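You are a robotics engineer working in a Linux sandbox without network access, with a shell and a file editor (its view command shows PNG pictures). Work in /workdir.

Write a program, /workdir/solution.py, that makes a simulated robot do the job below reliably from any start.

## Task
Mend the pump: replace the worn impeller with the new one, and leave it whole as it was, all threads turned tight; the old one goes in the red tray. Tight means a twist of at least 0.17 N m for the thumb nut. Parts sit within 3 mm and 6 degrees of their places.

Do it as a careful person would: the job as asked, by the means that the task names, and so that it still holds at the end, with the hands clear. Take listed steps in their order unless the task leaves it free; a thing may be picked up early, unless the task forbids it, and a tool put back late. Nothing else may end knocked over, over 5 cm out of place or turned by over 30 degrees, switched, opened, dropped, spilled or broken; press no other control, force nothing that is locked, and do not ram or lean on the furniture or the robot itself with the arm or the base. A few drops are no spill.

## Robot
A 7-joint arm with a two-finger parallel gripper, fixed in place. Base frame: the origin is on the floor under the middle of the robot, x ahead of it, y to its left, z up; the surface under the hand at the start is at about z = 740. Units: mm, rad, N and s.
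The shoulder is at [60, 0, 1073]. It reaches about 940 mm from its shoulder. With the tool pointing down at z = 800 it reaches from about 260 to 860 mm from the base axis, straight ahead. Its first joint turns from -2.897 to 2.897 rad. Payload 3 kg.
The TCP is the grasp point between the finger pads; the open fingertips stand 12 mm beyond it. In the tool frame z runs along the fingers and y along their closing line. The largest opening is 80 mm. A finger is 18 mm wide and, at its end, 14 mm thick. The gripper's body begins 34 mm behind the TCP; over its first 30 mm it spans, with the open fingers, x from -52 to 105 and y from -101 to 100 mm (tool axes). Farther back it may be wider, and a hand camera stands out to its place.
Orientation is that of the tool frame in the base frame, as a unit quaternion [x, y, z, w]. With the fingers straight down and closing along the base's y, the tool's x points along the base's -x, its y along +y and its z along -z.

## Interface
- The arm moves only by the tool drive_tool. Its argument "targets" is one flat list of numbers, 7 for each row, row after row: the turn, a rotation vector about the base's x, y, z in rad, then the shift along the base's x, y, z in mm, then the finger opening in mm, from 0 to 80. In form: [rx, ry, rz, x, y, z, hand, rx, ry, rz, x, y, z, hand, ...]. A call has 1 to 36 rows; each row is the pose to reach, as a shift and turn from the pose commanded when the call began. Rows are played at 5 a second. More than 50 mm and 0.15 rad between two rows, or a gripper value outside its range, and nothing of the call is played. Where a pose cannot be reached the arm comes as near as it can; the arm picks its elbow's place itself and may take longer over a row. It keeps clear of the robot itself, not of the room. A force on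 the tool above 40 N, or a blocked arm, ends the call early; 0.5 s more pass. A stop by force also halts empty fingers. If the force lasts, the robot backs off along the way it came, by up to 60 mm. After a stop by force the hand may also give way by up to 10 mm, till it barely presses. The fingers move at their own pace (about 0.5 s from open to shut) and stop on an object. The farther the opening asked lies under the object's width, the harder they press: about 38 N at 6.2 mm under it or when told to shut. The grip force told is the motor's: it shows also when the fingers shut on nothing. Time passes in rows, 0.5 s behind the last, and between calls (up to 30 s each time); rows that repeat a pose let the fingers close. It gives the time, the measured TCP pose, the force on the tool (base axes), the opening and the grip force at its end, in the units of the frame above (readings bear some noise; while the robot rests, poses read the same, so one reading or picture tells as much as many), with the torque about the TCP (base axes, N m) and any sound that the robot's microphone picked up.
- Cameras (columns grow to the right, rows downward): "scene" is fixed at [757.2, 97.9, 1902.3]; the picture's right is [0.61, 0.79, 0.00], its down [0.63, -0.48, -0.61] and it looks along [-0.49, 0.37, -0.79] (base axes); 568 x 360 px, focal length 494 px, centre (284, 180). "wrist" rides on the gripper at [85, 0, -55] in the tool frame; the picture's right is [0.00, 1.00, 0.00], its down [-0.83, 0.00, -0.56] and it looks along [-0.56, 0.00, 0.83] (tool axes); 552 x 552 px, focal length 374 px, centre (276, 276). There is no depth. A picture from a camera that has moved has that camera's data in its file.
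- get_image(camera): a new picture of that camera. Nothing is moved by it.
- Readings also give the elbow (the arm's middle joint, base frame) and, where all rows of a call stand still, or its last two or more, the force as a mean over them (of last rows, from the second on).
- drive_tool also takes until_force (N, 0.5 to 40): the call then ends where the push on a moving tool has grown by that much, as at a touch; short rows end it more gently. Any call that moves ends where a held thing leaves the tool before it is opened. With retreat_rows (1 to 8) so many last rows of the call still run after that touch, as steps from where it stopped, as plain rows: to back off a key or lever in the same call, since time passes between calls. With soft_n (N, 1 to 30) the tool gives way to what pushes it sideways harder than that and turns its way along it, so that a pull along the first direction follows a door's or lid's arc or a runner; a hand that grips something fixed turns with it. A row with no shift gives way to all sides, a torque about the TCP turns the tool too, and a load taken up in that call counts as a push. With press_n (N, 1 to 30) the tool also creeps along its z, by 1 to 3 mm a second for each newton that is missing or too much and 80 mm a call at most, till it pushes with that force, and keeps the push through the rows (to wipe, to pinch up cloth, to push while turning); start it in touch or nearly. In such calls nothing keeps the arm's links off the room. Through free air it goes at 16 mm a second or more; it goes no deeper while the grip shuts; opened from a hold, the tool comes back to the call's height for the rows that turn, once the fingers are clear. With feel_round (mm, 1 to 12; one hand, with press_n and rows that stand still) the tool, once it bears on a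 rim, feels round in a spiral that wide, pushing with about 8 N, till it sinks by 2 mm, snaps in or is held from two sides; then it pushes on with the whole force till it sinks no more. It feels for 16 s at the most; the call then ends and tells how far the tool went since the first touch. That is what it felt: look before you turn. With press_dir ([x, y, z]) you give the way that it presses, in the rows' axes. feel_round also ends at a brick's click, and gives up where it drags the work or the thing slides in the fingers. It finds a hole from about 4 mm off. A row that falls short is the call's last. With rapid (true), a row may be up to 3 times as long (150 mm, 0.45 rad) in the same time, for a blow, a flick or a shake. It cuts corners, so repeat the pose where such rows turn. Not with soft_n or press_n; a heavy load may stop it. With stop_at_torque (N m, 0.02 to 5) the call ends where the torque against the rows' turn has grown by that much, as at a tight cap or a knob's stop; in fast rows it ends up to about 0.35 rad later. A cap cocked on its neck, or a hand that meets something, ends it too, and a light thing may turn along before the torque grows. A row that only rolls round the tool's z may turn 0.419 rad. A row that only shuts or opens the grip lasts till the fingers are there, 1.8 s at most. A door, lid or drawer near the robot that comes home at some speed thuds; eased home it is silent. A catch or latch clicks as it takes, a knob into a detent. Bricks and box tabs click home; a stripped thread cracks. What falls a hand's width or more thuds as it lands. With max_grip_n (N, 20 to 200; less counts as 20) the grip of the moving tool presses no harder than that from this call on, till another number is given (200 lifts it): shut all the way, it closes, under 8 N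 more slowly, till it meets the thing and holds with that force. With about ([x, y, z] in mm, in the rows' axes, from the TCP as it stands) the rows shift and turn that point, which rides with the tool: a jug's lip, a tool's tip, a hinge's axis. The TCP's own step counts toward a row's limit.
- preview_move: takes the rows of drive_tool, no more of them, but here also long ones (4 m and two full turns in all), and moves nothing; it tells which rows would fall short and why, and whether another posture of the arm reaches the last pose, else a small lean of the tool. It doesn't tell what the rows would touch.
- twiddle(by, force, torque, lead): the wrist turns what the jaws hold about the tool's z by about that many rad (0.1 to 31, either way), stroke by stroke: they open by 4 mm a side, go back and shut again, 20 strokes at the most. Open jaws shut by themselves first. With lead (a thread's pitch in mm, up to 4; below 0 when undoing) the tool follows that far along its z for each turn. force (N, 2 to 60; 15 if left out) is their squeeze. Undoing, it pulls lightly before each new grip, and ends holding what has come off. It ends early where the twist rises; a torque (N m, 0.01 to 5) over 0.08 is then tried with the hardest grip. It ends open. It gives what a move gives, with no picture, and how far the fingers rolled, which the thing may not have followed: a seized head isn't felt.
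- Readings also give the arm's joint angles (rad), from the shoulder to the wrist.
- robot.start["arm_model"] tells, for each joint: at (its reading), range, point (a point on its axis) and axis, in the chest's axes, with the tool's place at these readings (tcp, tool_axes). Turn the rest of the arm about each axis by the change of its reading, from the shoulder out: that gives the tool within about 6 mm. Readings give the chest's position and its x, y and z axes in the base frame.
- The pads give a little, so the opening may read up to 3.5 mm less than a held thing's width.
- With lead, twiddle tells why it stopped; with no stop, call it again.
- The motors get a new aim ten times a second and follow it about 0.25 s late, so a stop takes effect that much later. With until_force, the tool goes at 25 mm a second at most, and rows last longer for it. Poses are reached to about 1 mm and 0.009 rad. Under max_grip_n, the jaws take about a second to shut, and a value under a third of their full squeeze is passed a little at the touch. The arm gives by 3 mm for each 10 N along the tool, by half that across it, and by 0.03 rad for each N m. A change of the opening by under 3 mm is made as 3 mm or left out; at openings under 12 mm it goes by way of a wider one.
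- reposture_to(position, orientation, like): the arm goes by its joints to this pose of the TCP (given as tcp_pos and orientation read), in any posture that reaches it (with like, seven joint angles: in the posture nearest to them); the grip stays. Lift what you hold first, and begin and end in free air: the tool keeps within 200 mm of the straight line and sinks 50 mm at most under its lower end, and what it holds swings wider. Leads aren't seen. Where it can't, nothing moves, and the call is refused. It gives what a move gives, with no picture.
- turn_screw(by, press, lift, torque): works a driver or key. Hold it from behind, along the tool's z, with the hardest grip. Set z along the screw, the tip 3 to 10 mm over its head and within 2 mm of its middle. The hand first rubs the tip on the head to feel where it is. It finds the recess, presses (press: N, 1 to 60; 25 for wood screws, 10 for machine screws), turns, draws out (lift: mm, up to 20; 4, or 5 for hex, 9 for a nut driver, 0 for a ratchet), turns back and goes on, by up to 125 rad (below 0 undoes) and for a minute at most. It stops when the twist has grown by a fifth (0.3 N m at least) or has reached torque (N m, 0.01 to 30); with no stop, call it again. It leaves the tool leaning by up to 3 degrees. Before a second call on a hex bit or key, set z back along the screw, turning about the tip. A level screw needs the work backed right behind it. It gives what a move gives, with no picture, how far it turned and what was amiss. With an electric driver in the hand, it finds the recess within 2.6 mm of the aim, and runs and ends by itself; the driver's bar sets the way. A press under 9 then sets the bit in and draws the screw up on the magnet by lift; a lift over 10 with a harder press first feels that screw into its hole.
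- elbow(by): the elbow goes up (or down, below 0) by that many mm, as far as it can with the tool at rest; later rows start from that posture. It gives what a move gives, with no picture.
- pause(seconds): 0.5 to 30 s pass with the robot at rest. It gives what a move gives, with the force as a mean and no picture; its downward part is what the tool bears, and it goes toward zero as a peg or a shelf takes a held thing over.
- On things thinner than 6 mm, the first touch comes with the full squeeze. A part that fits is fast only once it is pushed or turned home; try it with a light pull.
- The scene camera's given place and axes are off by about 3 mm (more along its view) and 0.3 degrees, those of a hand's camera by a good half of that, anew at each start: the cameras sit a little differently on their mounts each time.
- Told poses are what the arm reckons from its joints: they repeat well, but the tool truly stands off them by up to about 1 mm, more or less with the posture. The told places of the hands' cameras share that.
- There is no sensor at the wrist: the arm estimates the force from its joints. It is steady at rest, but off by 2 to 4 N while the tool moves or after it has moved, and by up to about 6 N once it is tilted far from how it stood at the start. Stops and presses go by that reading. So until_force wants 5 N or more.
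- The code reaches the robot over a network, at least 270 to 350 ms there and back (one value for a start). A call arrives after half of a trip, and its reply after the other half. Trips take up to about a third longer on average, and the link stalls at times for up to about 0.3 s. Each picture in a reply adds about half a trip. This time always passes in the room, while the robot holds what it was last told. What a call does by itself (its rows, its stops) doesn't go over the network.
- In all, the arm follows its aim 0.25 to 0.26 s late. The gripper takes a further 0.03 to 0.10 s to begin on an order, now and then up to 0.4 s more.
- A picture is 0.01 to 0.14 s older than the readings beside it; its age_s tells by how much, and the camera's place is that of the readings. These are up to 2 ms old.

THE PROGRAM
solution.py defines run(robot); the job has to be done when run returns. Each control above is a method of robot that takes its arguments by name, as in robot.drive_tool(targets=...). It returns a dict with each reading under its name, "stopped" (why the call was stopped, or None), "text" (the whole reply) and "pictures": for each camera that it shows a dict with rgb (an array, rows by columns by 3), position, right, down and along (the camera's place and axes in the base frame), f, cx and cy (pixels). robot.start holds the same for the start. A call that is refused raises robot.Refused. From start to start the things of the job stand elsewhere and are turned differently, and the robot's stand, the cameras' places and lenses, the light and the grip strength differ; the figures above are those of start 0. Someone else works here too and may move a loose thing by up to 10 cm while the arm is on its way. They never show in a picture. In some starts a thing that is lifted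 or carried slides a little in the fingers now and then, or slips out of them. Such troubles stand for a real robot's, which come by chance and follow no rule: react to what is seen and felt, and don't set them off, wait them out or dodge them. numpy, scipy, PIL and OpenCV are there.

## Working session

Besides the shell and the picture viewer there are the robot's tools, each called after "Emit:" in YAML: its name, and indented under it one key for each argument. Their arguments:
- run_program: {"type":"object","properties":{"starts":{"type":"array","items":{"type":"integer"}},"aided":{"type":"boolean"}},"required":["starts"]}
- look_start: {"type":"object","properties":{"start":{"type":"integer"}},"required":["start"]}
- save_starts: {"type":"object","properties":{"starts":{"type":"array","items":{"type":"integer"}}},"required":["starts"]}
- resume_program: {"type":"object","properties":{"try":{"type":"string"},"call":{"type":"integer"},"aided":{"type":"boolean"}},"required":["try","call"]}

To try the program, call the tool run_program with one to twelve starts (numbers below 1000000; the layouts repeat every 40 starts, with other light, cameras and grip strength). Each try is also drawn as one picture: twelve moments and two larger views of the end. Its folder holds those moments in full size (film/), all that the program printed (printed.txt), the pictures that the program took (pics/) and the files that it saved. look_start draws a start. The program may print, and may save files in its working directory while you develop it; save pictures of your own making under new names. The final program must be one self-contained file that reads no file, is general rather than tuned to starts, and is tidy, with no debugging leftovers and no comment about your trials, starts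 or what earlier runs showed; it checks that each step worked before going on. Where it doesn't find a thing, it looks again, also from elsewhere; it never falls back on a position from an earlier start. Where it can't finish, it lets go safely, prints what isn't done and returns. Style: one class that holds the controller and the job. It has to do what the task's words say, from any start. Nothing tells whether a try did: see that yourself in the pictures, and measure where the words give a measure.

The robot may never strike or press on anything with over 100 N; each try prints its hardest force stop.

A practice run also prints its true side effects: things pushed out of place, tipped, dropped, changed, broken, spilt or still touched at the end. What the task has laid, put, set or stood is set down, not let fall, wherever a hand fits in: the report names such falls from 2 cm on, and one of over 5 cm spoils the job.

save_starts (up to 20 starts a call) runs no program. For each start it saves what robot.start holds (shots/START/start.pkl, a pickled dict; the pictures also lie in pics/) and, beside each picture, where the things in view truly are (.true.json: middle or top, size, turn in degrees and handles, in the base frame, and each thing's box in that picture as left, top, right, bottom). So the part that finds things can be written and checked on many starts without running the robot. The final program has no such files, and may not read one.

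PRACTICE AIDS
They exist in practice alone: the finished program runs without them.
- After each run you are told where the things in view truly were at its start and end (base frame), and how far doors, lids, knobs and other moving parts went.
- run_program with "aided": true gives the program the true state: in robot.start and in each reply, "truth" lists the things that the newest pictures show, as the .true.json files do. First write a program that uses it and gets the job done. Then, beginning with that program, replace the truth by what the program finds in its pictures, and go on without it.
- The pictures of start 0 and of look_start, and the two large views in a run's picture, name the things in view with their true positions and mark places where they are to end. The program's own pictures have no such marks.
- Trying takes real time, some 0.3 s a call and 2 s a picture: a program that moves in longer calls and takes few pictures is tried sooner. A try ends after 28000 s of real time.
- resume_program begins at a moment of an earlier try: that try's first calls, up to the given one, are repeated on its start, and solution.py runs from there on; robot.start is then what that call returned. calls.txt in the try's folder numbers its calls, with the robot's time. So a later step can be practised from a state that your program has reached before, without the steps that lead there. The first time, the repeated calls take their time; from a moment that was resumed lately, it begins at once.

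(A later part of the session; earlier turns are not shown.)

```bash
cd /workdir; ls; wc -l main.py; sed -n 1,330p main.py
```

```text
a1.py
a2.py
a3.py
a4.py
a5.py
a6.py
a7.py
base7.py
bundle.py
crop.py
dbg.py
devtail.py
dims.py
e1.py
e10.py
e2.py
e3.py
e4.py
e5.py
e6.py
e7.py
e8.py
e9.py
ed.py
exp1.py
exp2.py
exp3.py
exphead.py
fit22.py
hooks.py
hue.py
kin.py
lib.py
main.py
main_024.py
pics
plan.py
plan2.py
plan3.py
plan4.py
plan5.py
plan6.py
rj.py
runs
shots
show.py
solution.py
start0
t1.py
t2.py
t2b.py
t3.py
tmp
util.py
vis.py
1025 main.py
"""Mend the pump: nuts off, housing off, worn impeller into the red tray, new one on, all back and tight.

Poses are 4 x 4 matrices in the base frame (mm, rad). Things are described as tubes and blocks, and
are located by fitting the outlines of these to the edges in the wrist camera's pictures.
"""
import math

import cv2
import numpy as np
from scipy.spatial.transform import Rotation as Rot


# ------------------------------------------------------------------------------------------ geometry

def frame(at=(0, 0, 0), turn=(0, 0, 0)):
    pose = np.eye(4)
    pose[:3, :3] = Rot.from_rotvec(turn).as_matrix()
    pose[:3, 3] = at
    return pose


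def inverse(pose):
    back = np.eye(4)
    back[:3, :3] = pose[:3, :3].T
    back[:3, 3] = -pose[:3, :3].T @ pose[:3, 3]
    return back


def moved(pose, points):
    return points @ pose[:3, :3].T + pose[:3, 3]


def raised(pose, height):
    return frame((0, 0, height)) @ pose


def spun(pose, angle):
    """The pose turned about the vertical through its origin."""
    return frame(pose[:3, 3], (0, 0, angle)) @ frame(-pose[:3, 3]) @ pose


def hand_frame(at, yaw, pitch=0.0):
    """Fingers down and the camera looking towards yaw; a pitch leans the fingertips that way."""
    return frame(at, (0, 0, yaw)) @ frame(turn=(0, math.pi - pitch, 0))


def heading(pose):
    """Direction of a pose's y axis on the floor; for the pump, the way from its outlet to its back."""
    return math.atan2(pose[1, 1], pose[0, 1])


def tilt(pose):
    return math.acos(np.clip(pose[2, 2], -1, 1))


def apart(a, b):
    return math.hypot(*(a[:2, 3] - b[:2, 3]))


def unit(angle):
    return np.array([math.cos(angle), math.sin(angle)])


def wrap(angle):
    return (angle + math.pi) % math.tau - math.pi


# -------------------------------------------------------------------------------------------- shapes

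def tube(radius, z0, z1, x=0, bore=0, edges="top bottom sides"):
    half = np.array([radius, radius, (z1 - z0) / 2])
    return dict(pose=frame((x, 0, (z0 + z1) / 2)), half=half, round=True, bore=bore, edges=edges)


def block(x0, x1, y0, y1, z0, z1, edges=""):
    low, high = np.array([x0, y0, z0]), np.array([x1, y1, z1])
    return dict(pose=frame((low + high) / 2), half=(high - low) / 2, round=False, bore=0, edges=edges)


def placed(solids, pose):
    return [dict(solid, pose=pose @ solid["pose"]) for solid in solids]


def vanes(height, edges):
    return [placed([block(7, 17, -1, 1, 2, height, edges)], frame(turn=(0, 0, k * math.pi / 2)))[0] for k in range(4)]


STUD_X, STUD_TOP, PUMP_TOP, PLATE_TOP, TRAY_FLOOR = 48, 114, 120, 8, 4
MOTOR = [block(-80, 80, -55, 55, 0, PLATE_TOP, "top"),
         block(-50, 50, -53, -31, PLATE_TOP, PLATE_TOP + 0.1, "top"),  # outlet label
         block(-35, 35, -28, 28, 8, 50), block(-25, 25, 20, 50, 8, 48),
         block(-62, 62, -17, 17, 50, 56), tube(34, 50, 56, edges=""),
         tube(28, 56, 62, bore=23, edges="top bottom"),  # seal
         tube(21.5, 56, 68, edges=""),
         tube(3, 56, 111, STUD_X, edges="sides"), tube(3, 56, 111, -STUD_X, edges="sides")]
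SHELL = [tube(28, 0, 38), tube(12, 38, 56, bore=9, edges="top sides"),
         tube(8, 12, 38, STUD_X, 3.8), tube(8, 12, 38, -STUD_X, 3.8), block(-42, 42, -3, 3, 16, 36)]
OUTLET = placed([tube(9, 22, 52, bore=6.5, edges="top sides")], frame((12, 0, 20), (math.pi / 2, 0, 0)))
IMPELLER = [tube(18, 0, 2, edges="top bottom"), tube(7, 2, 25, bore=3.5, edges="top sides")]
TRAY = [block(-50, 50, 36, 40, 0, 22), block(-50, 50, -40, -36, 0, 22),
        block(46, 50, -40, 40, 0, 22), block(-50, -46, -40, 40, 0, 22)]

# grip: height of the TCP over the part's foot; width: what the fingers hold there; size: its radius;
# seat: its pose on the pump; free: how far over the seat it is clear of studs and shaft;
# turns: the turn after which it looks the same; face: a ring (radius, height) on which its
# blueness, counted from that of the board, lies within the given bounds.
NUT = dict(solids=[tube(12.35, 4, 14, bore=3.4), tube(6, 0, 4, edges="")], grip=13.5, width=25, size=13, free=14,
           turns=0, face=(8, 14), blueness=(-3, -0.3))
WHEEL = dict(grip=27, width=14, size=18, seat=frame((0, 0, 68)), free=18, face=(12, 2))
THINGS = {
    "pump": dict(solids=MOTOR, size=100, turns=math.tau),
    "tray": dict(solids=TRAY, size=64),
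    "left nut": dict(NUT, seat=frame((-STUD_X, 0, 100))),
    "right nut": dict(NUT, seat=frame((STUD_X, 0, 100))),
    "housing": dict(solids=SHELL + OUTLET, grip=55, width=24, size=58, seat=frame((0, 0, 62)), free=41,
                    turns=math.tau, face=(20, 38), blueness=(-0.02, 0.5)),
    "worn impeller": dict(WHEEL, solids=IMPELLER + vanes(8, ""), turns=0, blueness=(-0.5, 0.02)),
    "new impeller": dict(WHEEL, solids=IMPELLER + vanes(12, "top"), turns=math.pi / 2, blueness=(0.04, 0.5)),
}
NUTS = ("left nut", "right nut")
THREAD_LENGTH, THREAD_PITCH = 6.2, 1.0
TIGHT = 0.25  # N m, with a margin over the 0.17 asked for

BOARD_GUESS = 749.0
ARM_SPAN, WRIST_OFFSET, WRIST_HEIGHT = 719.3, 87.8, 207.1
ROLL_RANGE = (-1.85, 3.4)  # hand yaw, counted from the bearing, that the last joint allows
STROKE, STROKE_START = 4.8, -1.6
MAST = np.array([-165.0, 170.0])
ROUND_THE_MAST = [[1.52, -0.12, 1.56, 2.62, 0.86, 1.25, 1.5], [2.04, -1.0, 1.05, 2.8, 0.6, 1.45, 1.0],
                  [2.21, -1.46, 0.3, 2.79, 0.2, 1.88, 0.45], [2.0, -1.3, 0.0, 2.71, -0.04, 1.87, 0.21],
                  [1.3, -0.09, 0.0, 2.15, 0.0, 1.08, 0.0]]

# How far a fit may stray from its guess: shifts along and turns about x, y and z.
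ON_FLOOR = (5, 5, 0.3, 0.002, 0.002, 0.1)
ANY_LEVEL = (5, 5, 4, 0.002, 0.002, 0.1)
ON_STUDS = (0.8, 0.8, 4, 0.005, 0.005, 0.05)
IN_HAND = (4, 0.5, 4, 0.02, 0.15, 0.1)
CAMERA_PLAY = (1.2, 1.2, 1.2, 0.003, 0.003, 0.003)
GOOD_MATCH = 0.42


def outline(solid, eye):
    """Points on a solid's edges and their tangents, in its own frame, as seen from the eye."""
    a, b, h = solid["half"]
    lines, points, tangents = [], [np.zeros((0, 3))], [np.zeros((0, 3))]
    for z in [z for z, end in ((h, "top"), (-h, "bottom")) if end in solid["edges"]]:
        if solid["round"]:
            for radius in filter(None, (a, solid["bore"] if (eye[2] - z) * z > 0 else 0)):
                t = np.linspace(0, math.tau, 16 + 4 * int(radius / 2.3), endpoint=False)
                points.append(np.stack([radius * np.cos(t), radius * np.sin(t), 0 * t + z], 1))
                tangents.append(np.stack([-np.sin(t), np.cos(t), 0 * t], 1))
        else:
            corners = np.array([(a, b, z), (-a, b, z), (-a, -b, z), (a, -b, z)])
            lines += [(corners[i - 1], corners[i]) for i in range(4)]
    distance = math.hypot(eye[0], eye[1])
    if "sides" in solid["edges"] and distance > 1.2 * a:
        for side in (-1, 1):
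            rim = a * unit(math.atan2(eye[1], eye[0]) + side * math.acos(a / distance))
            lines.append((np.array([*rim, -h]), np.array([*rim, h])))
    for start, end in lines:
        length = np.linalg.norm(end - start)
        steps = np.arange(1.5, length - 1, 3)[:, None]
        points.append(start + (end - start) * steps / length)
        tangents.append((end - start) / length + 0 * steps)
    return np.vstack(points), np.vstack(tangents)


def hides(solid, points, eye):
    """Which points the solid hides from the eye."""
    half = solid["half"] - 0.25
    if half.min() <= 0:
        return np.zeros(len(points), bool)
    back = inverse(solid["pose"])
    start = moved(back, points)
    ray = moved(back, eye) - start + 1e-9
    t0, t1 = (-half - start) / ray, (half - start) / ray
    enter, leave = np.minimum(t0, t1).max(1), np.maximum(t0, t1).min(1)
    if solid["round"]:
        square = (ray[:, :2] ** 2).sum(1)
        middle = -(start[:, :2] * ray[:, :2]).sum(1) / square
        span = np.sqrt(np.maximum(middle ** 2 - ((start[:, :2] ** 2).sum(1) - half[0] ** 2) / square, 0))
        enter, leave = np.maximum(enter, middle - span), np.minimum(leave, middle + span)
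    return np.maximum(enter, 0) < np.minimum(leave, 1)


def cloud(solids):
    """Points that fill the solids."""
    points = [np.zeros((0, 3))]
    for solid in solids:
        axes = [np.linspace(-half, half, 2 + int(half / 4)) for half in solid["half"]]
        grid = np.stack(np.meshgrid(*axes), -1).reshape(-1, 3)
        if solid["round"]:
            grid[:, :2] /= np.maximum(np.hypot(grid[:, 0], grid[:, 1]) / solid["half"][0], 1)[:, None]
        points.append(moved(solid["pose"], grid))
    return np.vstack(points)


def clearance(tool, opening, points):
    """Least distance between the hand and the points."""
    half = opening / 2
    hand = [block(-9, 9, half, half + 14, -12, 12), block(-9, 9, -half - 14, -half, -12, 12),
            block(-13, 13, -half - 30, half + 30, -34, -12), block(-52, 105, -101, 101, -200, -34)]
    local = moved(inverse(tool), points)
    return min(np.linalg.norm(np.maximum(abs(local - box["pose"][:3, 3]) - box["half"], 0), axis=1).min(initial=99)
               for box in hand)


# ------------------------------------------------------------------------------------------ pictures

def gradients(rgb):
    """Colour gradients, and the edge field: the doubled edge direction, of length up to 1."""
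    smooth = cv2.GaussianBlur(rgb.astype(np.float32), (0, 0), 0.7)
    gx, gy = cv2.Sobel(smooth, -1, 1, 0) / 8, cv2.Sobel(smooth, -1, 0, 1) / 8
    xx, yy, xy = (gx * gx).sum(2), (gy * gy).sum(2), (gx * gy).sum(2)
    grain = (0.03 * smooth.mean(2) + 3) ** 2
    return gx, gy, np.dstack([xx - yy, 2 * xy]) / (xx + yy + grain)[..., None]


def make_view(picture, mount=np.eye(4), blockers=()):
    told = frame(picture["position"])
    told[:3, :3] = Rot.from_matrix(np.array([picture[k] for k in ("right", "down", "along")]).T).as_matrix()
    rgb = np.asarray(picture["rgb"], np.float32)
    gx, gy, field = gradients(rgb)
    light = np.log(cv2.GaussianBlur(rgb, (0, 0), 1.2) + 10)
    return dict(camera=told @ mount, f=picture["f"], centre=np.array([picture["cx"], picture["cy"]]) - 0.5,
                rgb=rgb, gx=gx, gy=gy, field=field, wide=cv2.GaussianBlur(field, (0, 0), 2),
                hue=light[..., ::2] - light[..., 1:2], blockers=list(blockers))


def pixels(view, points):
    local = moved(inverse(view["camera"]), points)
    return view["centre"] + view["f"] * local[..., :2] / np.maximum(local[..., 2:], 1)


def sample(image, at):
    at = np.array(at, np.float32, ndmin=3)
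    return cv2.remap(image, at[..., 0], at[..., 1], cv2.INTER_LINEAR)


def unhidden(view, points, solids):
    seen = np.ones(len(points), bool)
    for solid in solids:
        seen &= ~hides(solid, points, view["camera"][:3, 3])
    return seen


def in_sight(view, points, solids=()):
    at = pixels(view, points)
    inside = (at > 4).all(1) & (at < np.array(view["rgb"].shape[1::-1]) - 5).all(1)
    return inside & unhidden(view, points, [*solids, *view["blockers"]])


def visible_edges(view, solids, others):
    """The edge points that the view shows, their pixels and normals there, and their share of all it could show."""
    points, tangents = [], []
    for solid in solids:
        p, t = outline(solid, moved(inverse(solid["pose"]), view["camera"][:3, 3]))
        points.append(moved(solid["pose"], p))
        tangents.append(t @ solid["pose"][:3, :3].T)
    points, tangents = np.vstack(points), np.vstack(tangents)
    facing = unhidden(view, points, solids)
    seen = facing & in_sight(view, points, others)
    at = pixels(view, points[seen])
    along = pixels(view, points[seen] + 0.1 * tangents[seen]) - at
    normals = along[:, ::-1] * (-1, 1) / (np.linalg.norm(along, axis=1)[:, None] + 1e-9)
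    return points[seen], at, normals, seen.sum() / max(facing.sum(), 1)


def agreement(view, solids, others=(), field="field"):
    """How well the picture's edges follow the outlines: about 0 by chance, 1 at best."""
    _, at, normal, share = visible_edges(view, solids, others)
    if len(at) < 25:
        return 0.0
    double = np.stack([normal[:, 0] ** 2 - normal[:, 1] ** 2, 2 * normal[:, 0] * normal[:, 1]], 1)
    return float((sample(view[field], at)[0] * double).sum(1).mean()) * min(1.0, share / 0.55)


def edge_offsets(view, at, normal, reach):
    """Distance along each normal to the likeliest edge, and a weight for it."""
    steps = np.arange(-2 * reach - 0.5, 2 * reach + 0.6, 0.5)
    gx, gy = (sample(view[key], at[:, None] + steps[:, None] * normal[:, None]) for key in ("gx", "gy"))
    nx, ny = normal[:, 0, None, None], normal[:, 1, None, None]
    across, along = np.linalg.norm(gx * nx + gy * ny, axis=2), np.linalg.norm(gy * nx - gx * ny, axis=2)
    before, here, after = across[:, :-2], across[:, 1:-1], across[:, 2:]
    merit = ((here >= before) & (here > after)) * np.maximum(here - along[:, 1:-1], 0) / (here + 12)
    merit = merit * np.exp(-0.5 * (steps[1:-1] / reach) ** 2)
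    best = np.arange(len(at)), merit.argmax(1)
    peak = 0.25 * (after - before)[best] / np.maximum((2 * here - before - after)[best], 1e-3)
    return steps[1:-1][best[1]] + np.clip(peak, -0.5, 0.5), merit[best]


def fit(views, solids, guess, play, others=(), pivot=None, camera_play=(1e-6,) * 6):
    """Refine a pose, along and about the pivot's axes, till the outlines lie on the views' edges.

    Returns the pose, the poorest agreement among the views and a correction of the camera's mount.
    """
    pivot = frame(guess[:3, 3]) if pivot is None else pivot
    sigma, state = np.array([*play, *camera_play], float), np.zeros(12)

    def unpack(x):
        shift, mount = pivot @ frame(x[:3], x[3:6]) @ inverse(pivot), frame(x[6:9], x[9:])
        return shift, mount, [dict(view, camera=view["camera"] @ mount) for view in views]

    for reach in (6, 4, 3, 2, 1.5, 1, 1):
        shift, _, current = unpack(state)
        nudged = [unpack(state + step) for step in np.diag(sigma * 1e-3)]
        rows = []
        for i, view in enumerate(current):
            points, at, normal, _ = visible_edges(view, placed(solids, shift @ guess), others)
            if len(at) < 12:
                return guess, 0.0, np.eye(4)
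            points = moved(inverse(shift), points)
            slopes = [((pixels(v[i], moved(s, points)) - at) * normal).sum(1) * 1e3 for s, _, v in nudged]
            rows.append(np.column_stack([*edge_offsets(view, at, normal, reach), *slopes]))
        offset, weight, slope = np.split(np.vstack(rows), (1, 2), axis=1)
        step = np.zeros((12, 1))
        for _ in range(5):
            trusted = (slope * weight / (1 + ((offset - slope @ step) / (0.5 * reach)) ** 2)).T
            step = np.linalg.solve(trusted @ slope + np.eye(12), trusted @ offset - (state / sigma)[:, None])
        state += step[:, 0] * sigma
    shift, mount, current = unpack(state)
    return shift @ guess, min(agreement(view, placed(solids, shift @ guess), others) for view in current), mount


def floor_grid(centre, level, cell, count):
    steps = (np.arange(count) - count / 2) * cell
    x, y = np.meshgrid(centre[0] + steps, centre[1] + steps)
    return np.dstack([x, y, np.full_like(x, level)])
```

```bash
cd /workdir; sed -n 330,700p main.py
```

```text
def gaze(view, level):
    """Where the camera's axis meets that height."""
    eye, along = view["camera"][:3, 3], view["camera"][:3, 2]
    return (eye + along * (level - eye[2]) / along[2])[:2]


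def ring_centres(view, solids, level, count=6):
    """Likely places of an upright thing, told by the circles about its axis."""
    cell, size = 1.25, 560
    rings = [(solid["pose"][2, 3] + solid["half"][2], radius) for solid in solids
             if solid["round"] and "top" in solid["edges"] and not solid["pose"][:2, 3].any()
             for radius in (solid["half"][0], solid["bore"]) if radius]
    total = np.zeros((size, size), np.float32)
    y, x = np.mgrid[-28:29, -28:29]
    for height, radius in rings:
        grid = floor_grid(gaze(view, level), level + height, cell, size)
        field = gradients(sample(view["rgb"], pixels(view, grid)))[2]
        ring = np.exp(-0.5 * (np.hypot(x, y) - radius / cell) ** 2 / 0.8 ** 2)
        for k, wave in enumerate((np.cos, np.sin)):
            total += cv2.filter2D(field[..., k], -1, ring * wave(2 * np.arctan2(y, x)) / ring.sum())
    peaks = total == cv2.dilate(total, np.ones((15, 15)))
    return [np.array([*p[:2], level]) for p in grid[peaks][np.argsort(-total[peaks])[:count]]]


def red_rectangle(view, level):
    """Pose of the tray, if the view shows all of it."""
    grid = floor_grid(gaze(view, level), level + 11, 2, 400)
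    red = sample(view["hue"], pixels(view, grid))[..., 0] > 0.5
    red = cv2.morphologyEx(red.astype(np.uint8), cv2.MORPH_CLOSE, np.ones((3, 3)))
    for contour in cv2.findContours(red, cv2.RETR_EXTERNAL, cv2.CHAIN_APPROX_NONE)[0]:
        rim = grid[contour[:, 0, 1], contour[:, 0, 0]]
        centre, (length, width), degrees = cv2.minAreaRect(rim[:, :2].astype(np.float32))
        if 88 < max(length, width) < 135 and 68 < min(length, width) < 115 and in_sight(view, rim).mean() > 0.9:
            return frame((*centre, level), (0, 0, math.radians(degrees + 90 * (width > length))))
    return None


# --------------------------------------------------------------------------------------------- robot

class PumpRepair:
    """Controller and job. A step that meets trouble raises RuntimeError and is begun anew."""

    def __init__(self, robot):
        self.robot = robot
        self.reading = robot.start
        self.tool = self.measured_tool()
        self.opening = 80.0
        self.shoulder = np.add(robot.start["chest position"], robot.start["arm_model"]["point"][1])
        self.mount = np.eye(4)
        self.board = BOARD_GUESS
        self.wood = None  # hue of the board
        self.room = None  # points of the board, and how far each is from anything but bare wood
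        self.loose = {}  # poses of the things that stand by themselves
        self.fitted = {name: THINGS[name]["seat"] for name in (*NUTS, "housing", "worn impeller")}
        self.held, self.grasp = None, None  # the part in the fingers and its pose in the tool frame
        self.pump_shift = np.zeros(2)

    # ---- the arm

    def measured_tool(self):
        return frame(self.reading["tcp_pos"], Rot.from_quat(self.reading["orientation"]).as_rotvec())

    def settle(self):
        self.reading = self.robot.pause(seconds=0.5)
        self.tool = self.measured_tool()

    def bearing(self, at):
        return math.atan2(at[1] - self.shoulder[1], at[0] - self.shoulder[0])

    def radius(self, at):
        return np.hypot(at[0] - self.shoulder[0], at[1] - self.shoulder[1])

    def spare_reach(self, tool):
        way = tool[:3, 3] - WRIST_HEIGHT * tool[:3, 2] - self.shoulder
        return ARM_SPAN - math.hypot(np.linalg.norm(np.cross(way, tool[:3, 2])) - WRIST_OFFSET, way @ tool[:3, 2])

    def split(self, tool):
        """A tool pose as position, lean and yaw, the yaw unwrapped into the wrist's range."""
        lean = np.cross((0, 0, -1), tool[:3, 2])
        lean *= math.atan2(np.linalg.norm(lean), -tool[2, 2]) / (np.linalg.norm(lean) + 1e-12)
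        middle = self.bearing(tool[:3, 3]) + np.mean(ROLL_RANGE)
        return np.array([*tool[:3, 3], *lean, middle + wrap(heading(frame(turn=-lean) @ tool) - math.pi / 2 - middle)])

    def drive(self, rows, end, **options):
        """Play rows that lead to the pose end. Returns whether the touch that was asked for stopped them."""
        self.reading = self.robot.drive_tool(targets=[float(v) for row in rows for v in row], **options)
        self.opening = rows[-1][6]
        stopped = self.reading["stopped"] or ("a pose was out of reach" if "out of reach" in self.reading["text"] else "")
        self.tool = self.measured_tool() if stopped else end
        if stopped and "as much as was asked" not in stopped:
            raise RuntimeError(stopped)
        return bool(stopped)

    def move(self, goal, opening=None, pace=45, **options):
        """Go straight to a tool pose, by at most pace mm a row. Returns whether a touch ended the move."""
        start, change = self.split(self.tool), self.split(goal) - self.split(self.tool)
        turn = abs(change[6]) + np.linalg.norm(change[3:6])
        eased = self.held and not options
        count = math.ceil(max(0.1, np.linalg.norm(change[:3]) / pace, turn / 0.13) * (math.pi / 2 if eased else 1))
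        shares = np.arange(1, count + 1)[:, None] / count
        shares = (1 - np.cos(math.pi * shares)) / 2 if eased else shares
        way = [frame(s[:3], s[3:6]) @ hand_frame((0, 0, 0), s[6]) for s in start + change * shares]
        for first in range(0, count, 22):
            part = way[first:first + 22]
            rows = [[*Rot.from_matrix(pose[:3, :3] @ self.tool[:3, :3].T).as_rotvec(), *(pose - self.tool)[:3, 3],
                     self.opening if opening is None else opening] for pose in part]
            if self.drive(rows, part[-1], **options):
                return True
        return False

    def set_fingers(self, opening, **options):
        self.drive([[0] * 6 + [opening]] * 2, self.tool, **options)

    def safe_height(self):
        """Height of the TCP at which the hand and what it holds pass over everything."""
        hanging = THINGS[self.held]["grip"] + 5 if self.held else 14
        return self.board + PUMP_TOP + 10 + hanging

    def rise(self):
        if self.tool[2, 3] < self.safe_height() - 1:
            self.move(raised(self.tool, self.safe_height() - self.tool[2, 3]))

    def travel(self, goal, opening=None):
        """Go to a tool pose over the top of everything."""
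        change = self.split(goal) - self.split(self.tool)
        if math.hypot(*change[:2]) > 6 or abs(change[3:]).sum() > 0.1:
            self.rise()
            if goal[2, 3] < self.safe_height() - 1:
                self.move(raised(goal, self.safe_height() - goal[2, 3]), opening)
        self.move(goal, opening)

    def arm_at(self, angles):
        """Tool pose, joint points and joint axes at these joint angles."""
        start = self.robot.start
        model, pose, points, axes = start["arm_model"], frame(start["chest position"]), [], []
        for point, axis, change in zip(model["point"], model["axis"], np.subtract(angles, model["at"])):
            points.append(moved(pose, np.array(point)))
            axes.append(pose[:3, :3] @ axis)
            pose = pose @ frame(point, np.array(axis) / np.linalg.norm(axis) * change) @ frame(np.negative(point))
        return pose @ frame(model["tcp"], Rot.from_quat(start["orientation"]).as_rotvec()), points, axes

    def reposture(self, tool, like):
        self.reading = self.robot.reposture_to(position=tool[:3, 3].tolist(), like=[float(v) for v in like],
                                               orientation=Rot.from_matrix(tool[:3, :3]).as_quat().tolist())
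        self.tool = self.measured_tool()
        if self.reading["stopped"]:
            raise RuntimeError(self.reading["stopped"])

    def unfold(self, bearing):
        """Take the working posture, first drawing the forearm out from behind the mast if it is there."""
        _, points, axes = self.arm_at(self.reading["joint angles"])
        along, beside = ((MAST - points[4][:2]) @ axis[:2] / np.linalg.norm(axis[:2]) for axis in axes[4:6])
        if beside < 70 and -250 < along < 0:
            for angles in ROUND_THE_MAST:
                self.reposture(self.arm_at(angles)[0], angles)
        self.reposture(self.lookout(self.shoulder[:2] + 670 * unit(bearing)), [bearing, -0.09, 0, 2.15, 0, 1.08, 0])

    def lookout(self, at):
        """A high tool pose from which the camera overlooks that place."""
        bearing = self.bearing(at)
        out = np.clip(self.radius(at) - 150, 380, 660)
        return hand_frame((*(self.shoulder[:2] + out * unit(bearing)), self.board + 330), bearing)

    def best_hand(self, options, opening, ignore):
        """Of (tool pose, cost) pairs, the cheapest that is in reach and keeps the hand clear of things."""
        points = cloud(self.surroundings(ignore))
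        rated = []
        for tool, cost in options:
            yaw = self.split(tool)[6]
            roll = yaw - self.bearing(tool[:3, 3])
            if apart(tool, self.tool) < 15:
                cost += 2 * abs(yaw - self.split(self.tool)[6])
            spare = min(self.spare_reach(tool), self.spare_reach(raised(tool, self.board + 185 - tool[2, 3])))
            if ROLL_RANGE[0] <= roll <= ROLL_RANGE[1] and spare > 2:
                rated.append((cost + 0.5 * max(0, 8 - spare), tool))
        best, best_cost = None, math.inf
        for cost, tool in sorted(rated, key=lambda option: option[0]):
            if cost < best_cost:
                room = clearance(tool, opening, points)
                cost += 0.25 * max(0, 14 - room) + 100 * (room < 1)
                if cost < best_cost:
                    best, best_cost = tool, cost
        if best_cost >= 100:
            raise RuntimeError(f"the hand has no way to the {ignore}")
        return best

    # ---- seeing

    def place_of(self, name):
        if name == self.held:
            return self.tool @ self.grasp
        return self.loose["pump"] @ self.fitted[name] if name in self.fitted else self.loose[name]

    def height_of(self, name):
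        """How far a part on the pump stands over its seat."""
        return self.fitted[name][2, 3] - THINGS[name]["seat"][2, 3]

    def shape(self, name):
        """A thing's solids; the pump's include the parts on it that show."""
        solids = list(THINGS[name]["solids"])
        if name == "pump":
            for part, pose in self.fitted.items():
                if "impeller" not in part or "housing" not in self.fitted:
                    solids += placed(THINGS[part]["solids"], pose)
        return solids

    def surroundings(self, name):
        """The solids of all known things but the one named."""
        names = [*self.loose] + ([] if name == "pump" else [*self.fitted])
        return [solid for other in names if other != name
                for solid in placed(THINGS[other]["solids"], self.place_of(other))]

    def look(self):
        self.settle()
        picture = self.robot.get_image(camera="wrist")["pictures"]["wrist"]
        half = self.reading["width"] / 2 + 0.5
        fingers = [block(-10, 10, half, half + 70, -80, 13), block(-10, 10, -half - 70, -half, -80, 13)]
        return make_view(picture, self.mount, placed(fingers, self.tool))

    def screens(self, name):
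        """What may hide the thing named."""
        carried = placed(THINGS[self.held]["solids"], self.place_of(self.held)) if self.held else []
        return self.surroundings(name) + carried

    def right_colour(self, view, name, pose):
        thing = THINGS[name]
        if "face" not in thing:
            return True
        ring = np.array([[*(thing["face"][0] * unit(0.4 * k)), thing["face"][1]] for k in range(16)])
        blueness = np.median(sample(view["hue"], pixels(view, moved(pose, ring)))[0, :, 1]) - self.wood[1]
        return thing["blueness"][0] < blueness < thing["blueness"][1]

    def match(self, views, name, guess, play):
        """The thing's pose near a guess and how well it agrees; (None, 0) if it isn't there."""
        guesses = [guess, spun(guess, math.pi)] if name == "housing" else [guess]
        fits = [fit(views, self.shape(name), pose, play, self.screens(name))[:2] for pose in guesses]
        if name == "housing":  # only its outlet tells which way round it is
            fits.sort(key=lambda f: -3 * f[1] - agreement(views[0], placed(OUTLET, f[0]), placed(SHELL, f[0])))
        pose, score = fits[0]
        return (pose, score) if score > GOOD_MATCH and self.right_colour(views[-1], name, pose) else (None, 0)

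    def search(self, view, name):
        """The pose of a thing that stands anywhere in the view, or None."""
        solids, turns = self.shape(name), THINGS[name]["turns"]
        best, best_score = None, 0
        for centre in ring_centres(view, solids, self.board):
            guesses = [frame(centre, (0, 0, yaw)) for yaw in np.arange(0, turns + 0.01, 0.09)]
            guess = max(guesses, key=lambda pose: agreement(view, placed(solids, pose), field="wide"))
            pose, score = self.match([view], name, guess, ANY_LEVEL)
            if score > best_score and abs(pose[2, 3] - self.board) < 15 and all(
                    apart(pose, self.loose[other]) > 15 for other in self.loose if other not in (name, "tray")):
                best, best_score = pose, score
        return best

    def spot(self, view, name):
        """Note where a loose thing is, if the view shows it."""
        if name == "tray":
            pose = red_rectangle(view, self.board)
        else:
            pose = self.match([view], name, self.loose[name], ON_FLOOR)[0] if name in self.loose else None
            pose = self.search(view, name) if pose is None else pose
        if pose is not None:
            self.loose[name] = pose
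        return pose is not None

    def hunt(self, name, around):
        """Look for a loose thing from above, ever farther from a place."""
        bearing, radius = self.bearing(around), self.radius(around)
        for turn, out in ((0, 0), (-0.35, 0), (0.35, 0), (0, -170), (0, 130), (-0.7, 0), (0.7, 0), (-1.1, 0), (1.1, 0)):
            if -1.2 < bearing + turn < 2.0:
                self.travel(self.lookout(self.shoulder[:2] + (radius + out) * unit(bearing + turn)))
                if self.spot(self.look(), name):
                    return
        raise RuntimeError(f"the {name} is nowhere to be seen")

    def hover(self, name, aim, opening=None):
        """Go to the tool pose aim(), which depends on a loose thing's place, and see that thing from there."""
        for _ in range(5):
            self.travel(aim(), opening)
            before, view = self.loose[name], self.look()
            if self.held:
                self.check_grasp(view)
            if not self.spot(view, name):
                self.hunt(name, before[:2, 3])
            elif apart(before, self.loose[name]) < 6:
                return view
        raise RuntimeError(f"the {name} doesn't show in one place")

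    def check_grasp(self, view):
        """Measure how the held part sits in the fingers."""
        thing = THINGS[self.held]
        if self.reading["width"] < thing["width"] - 6:
            raise RuntimeError(f"the {self.held} isn't in the fingers")
        solids = thing["solids"]
        pose, score, _ = fit([view], solids, self.tool @ self.grasp, IN_HAND, pivot=self.tool)
        if score < GOOD_MATCH + 0.1:
            guesses = [self.tool @ frame((x, 0, z), (0, pitch, 0)) @ self.grasp
                       for x in range(-6, 7, 2) for z in range(-4, 13, 2) for pitch in np.arange(-4, 5) * 0.1]
            guesses.sort(key=lambda guess: -agreement(view, placed(solids, guess), field="wide"))
            fits = [fit([view], solids, guess, IN_HAND, pivot=self.tool)[:2] for guess in guesses[:6]]
            pose, score = max([(pose, score), *fits], key=lambda result: result[1])
        if score < GOOD_MATCH - 0.1:
            raise RuntimeError(f"can't see how the {self.held} sits in the fingers")
        self.grasp = inverse(self.tool) @ pose

    def see_on_pump(self, view, name, height):
        """Note how a part sits on the pump, near a height over its seat, if the view shows it there."""
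        seat = self.loose["pump"] @ THINGS[name]["seat"]
        pose = self.match([view], name, raised(seat, height), ON_STUDS)[0]
        if pose is None or apart(pose, seat) > 3 or tilt(pose) > 0.1 or pose[:3, 1] @ seat[:3, 1] < 0:
            return False
        self.loose.pop(name, None)
        self.fitted[name] = inverse(self.loose["pump"]) @ pose
        return True

    def find_on_pump(self, name, height):
        """How far a part stands over its seat. If it shows there from no side, it counts as loose."""
        x, _, z = THINGS[name]["seat"][:3, 3]
        for turn in (0, 0.9, -0.9):
            view = self.hover("pump", lambda: self.over_pump(x, z + THINGS[name]["grip"] + 38, turn), 36)
            if self.see_on_pump(view, name, height):
                return self.height_of(name)
        self.loose[name] = self.place_of(name)
        self.fitted.pop(name, None)
        raise RuntimeError(f"the {name} doesn't show in its place")

    def over_pump(self, x, height, turn=0.0):
        """Tool pose over a point of the pump's stud line, facing the pump's front."""
        pump = self.loose["pump"]
        at = moved(pump, np.array([x, 0, height]))
        yaw = self.bearing(at) + np.clip(wrap(heading(pump) + turn - self.bearing(at)), *ROLL_RANGE)
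        return hand_frame(at, yaw)

    # ---- surveying

    def first_bearing(self):
        """Bearing of the brass and the yellow labels in the scene camera's picture."""
        view = make_view(self.robot.start["pictures"]["scene"])
        grid = floor_grid(self.shoulder, self.board + 30, 5, 360)
        hue = sample(view["hue"], pixels(view, grid))
        yellow = grid[(hue[..., 1] < -0.55) & (abs(hue[..., 0] - 0.15) < 0.25)]
        bearings = [self.bearing(at) for at in yellow if 480 < self.radius(at) < 880]
        bearings = [bearing for bearing in bearings if -1.1 < bearing < 1.9]
        return max(bearings, key=lambda b: np.sum(abs(np.subtract(bearings, b)) < 0.1), default=0.4)

    def find_pump(self):
        """Find the pump, and with it as a gauge the board's height and how the camera sits on the hand."""
        if "pump" not in self.loose:
            self.unfold(self.first_bearing())
            if not self.spot(self.look(), "pump"):
                self.hunt("pump", self.shoulder[:2] + 670 * unit(self.bearing(self.tool[:3, 3])))
        views = [self.hover("pump", lambda: self.lookout(self.loose["pump"][:2, 3]))]
        pump = self.loose["pump"]
        bearing = self.bearing(pump[:2, 3])
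        at = self.shoulder[:2] + min(self.radius(pump[:2, 3]), 770) * unit(bearing)
        for turn in (1.5, 0, -1.5):
            self.travel(hand_frame((*at, pump[2, 3] + 185), bearing + turn))
            views.append(self.look())
        pump, score, mount = fit(views, self.shape("pump"), pump, ANY_LEVEL, camera_play=CAMERA_PLAY)
        if score < GOOD_MATCH:
            raise RuntimeError("the views of the pump don't agree")
        self.mount, self.board = self.mount @ mount, pump[2, 3]
        self.loose["pump"] = frame(pump[:3, 3], (0, 0, heading(pump) - math.pi / 2))
        ring = np.array([[*(radius * unit(0.1 * k)), 0] for radius in (110, 125, 140) for k in range(63)])
        self.wood = np.median(sample(views[0]["hue"], pixels(views[0], moved(pump, ring)))[0], axis=0)

    def survey(self):
        """Find the tray and the new impeller, and map where the board is bare."""
        centre = self.loose["pump"][:2, 3]
        grid = floor_grid(centre, self.board, 3, 300)
```

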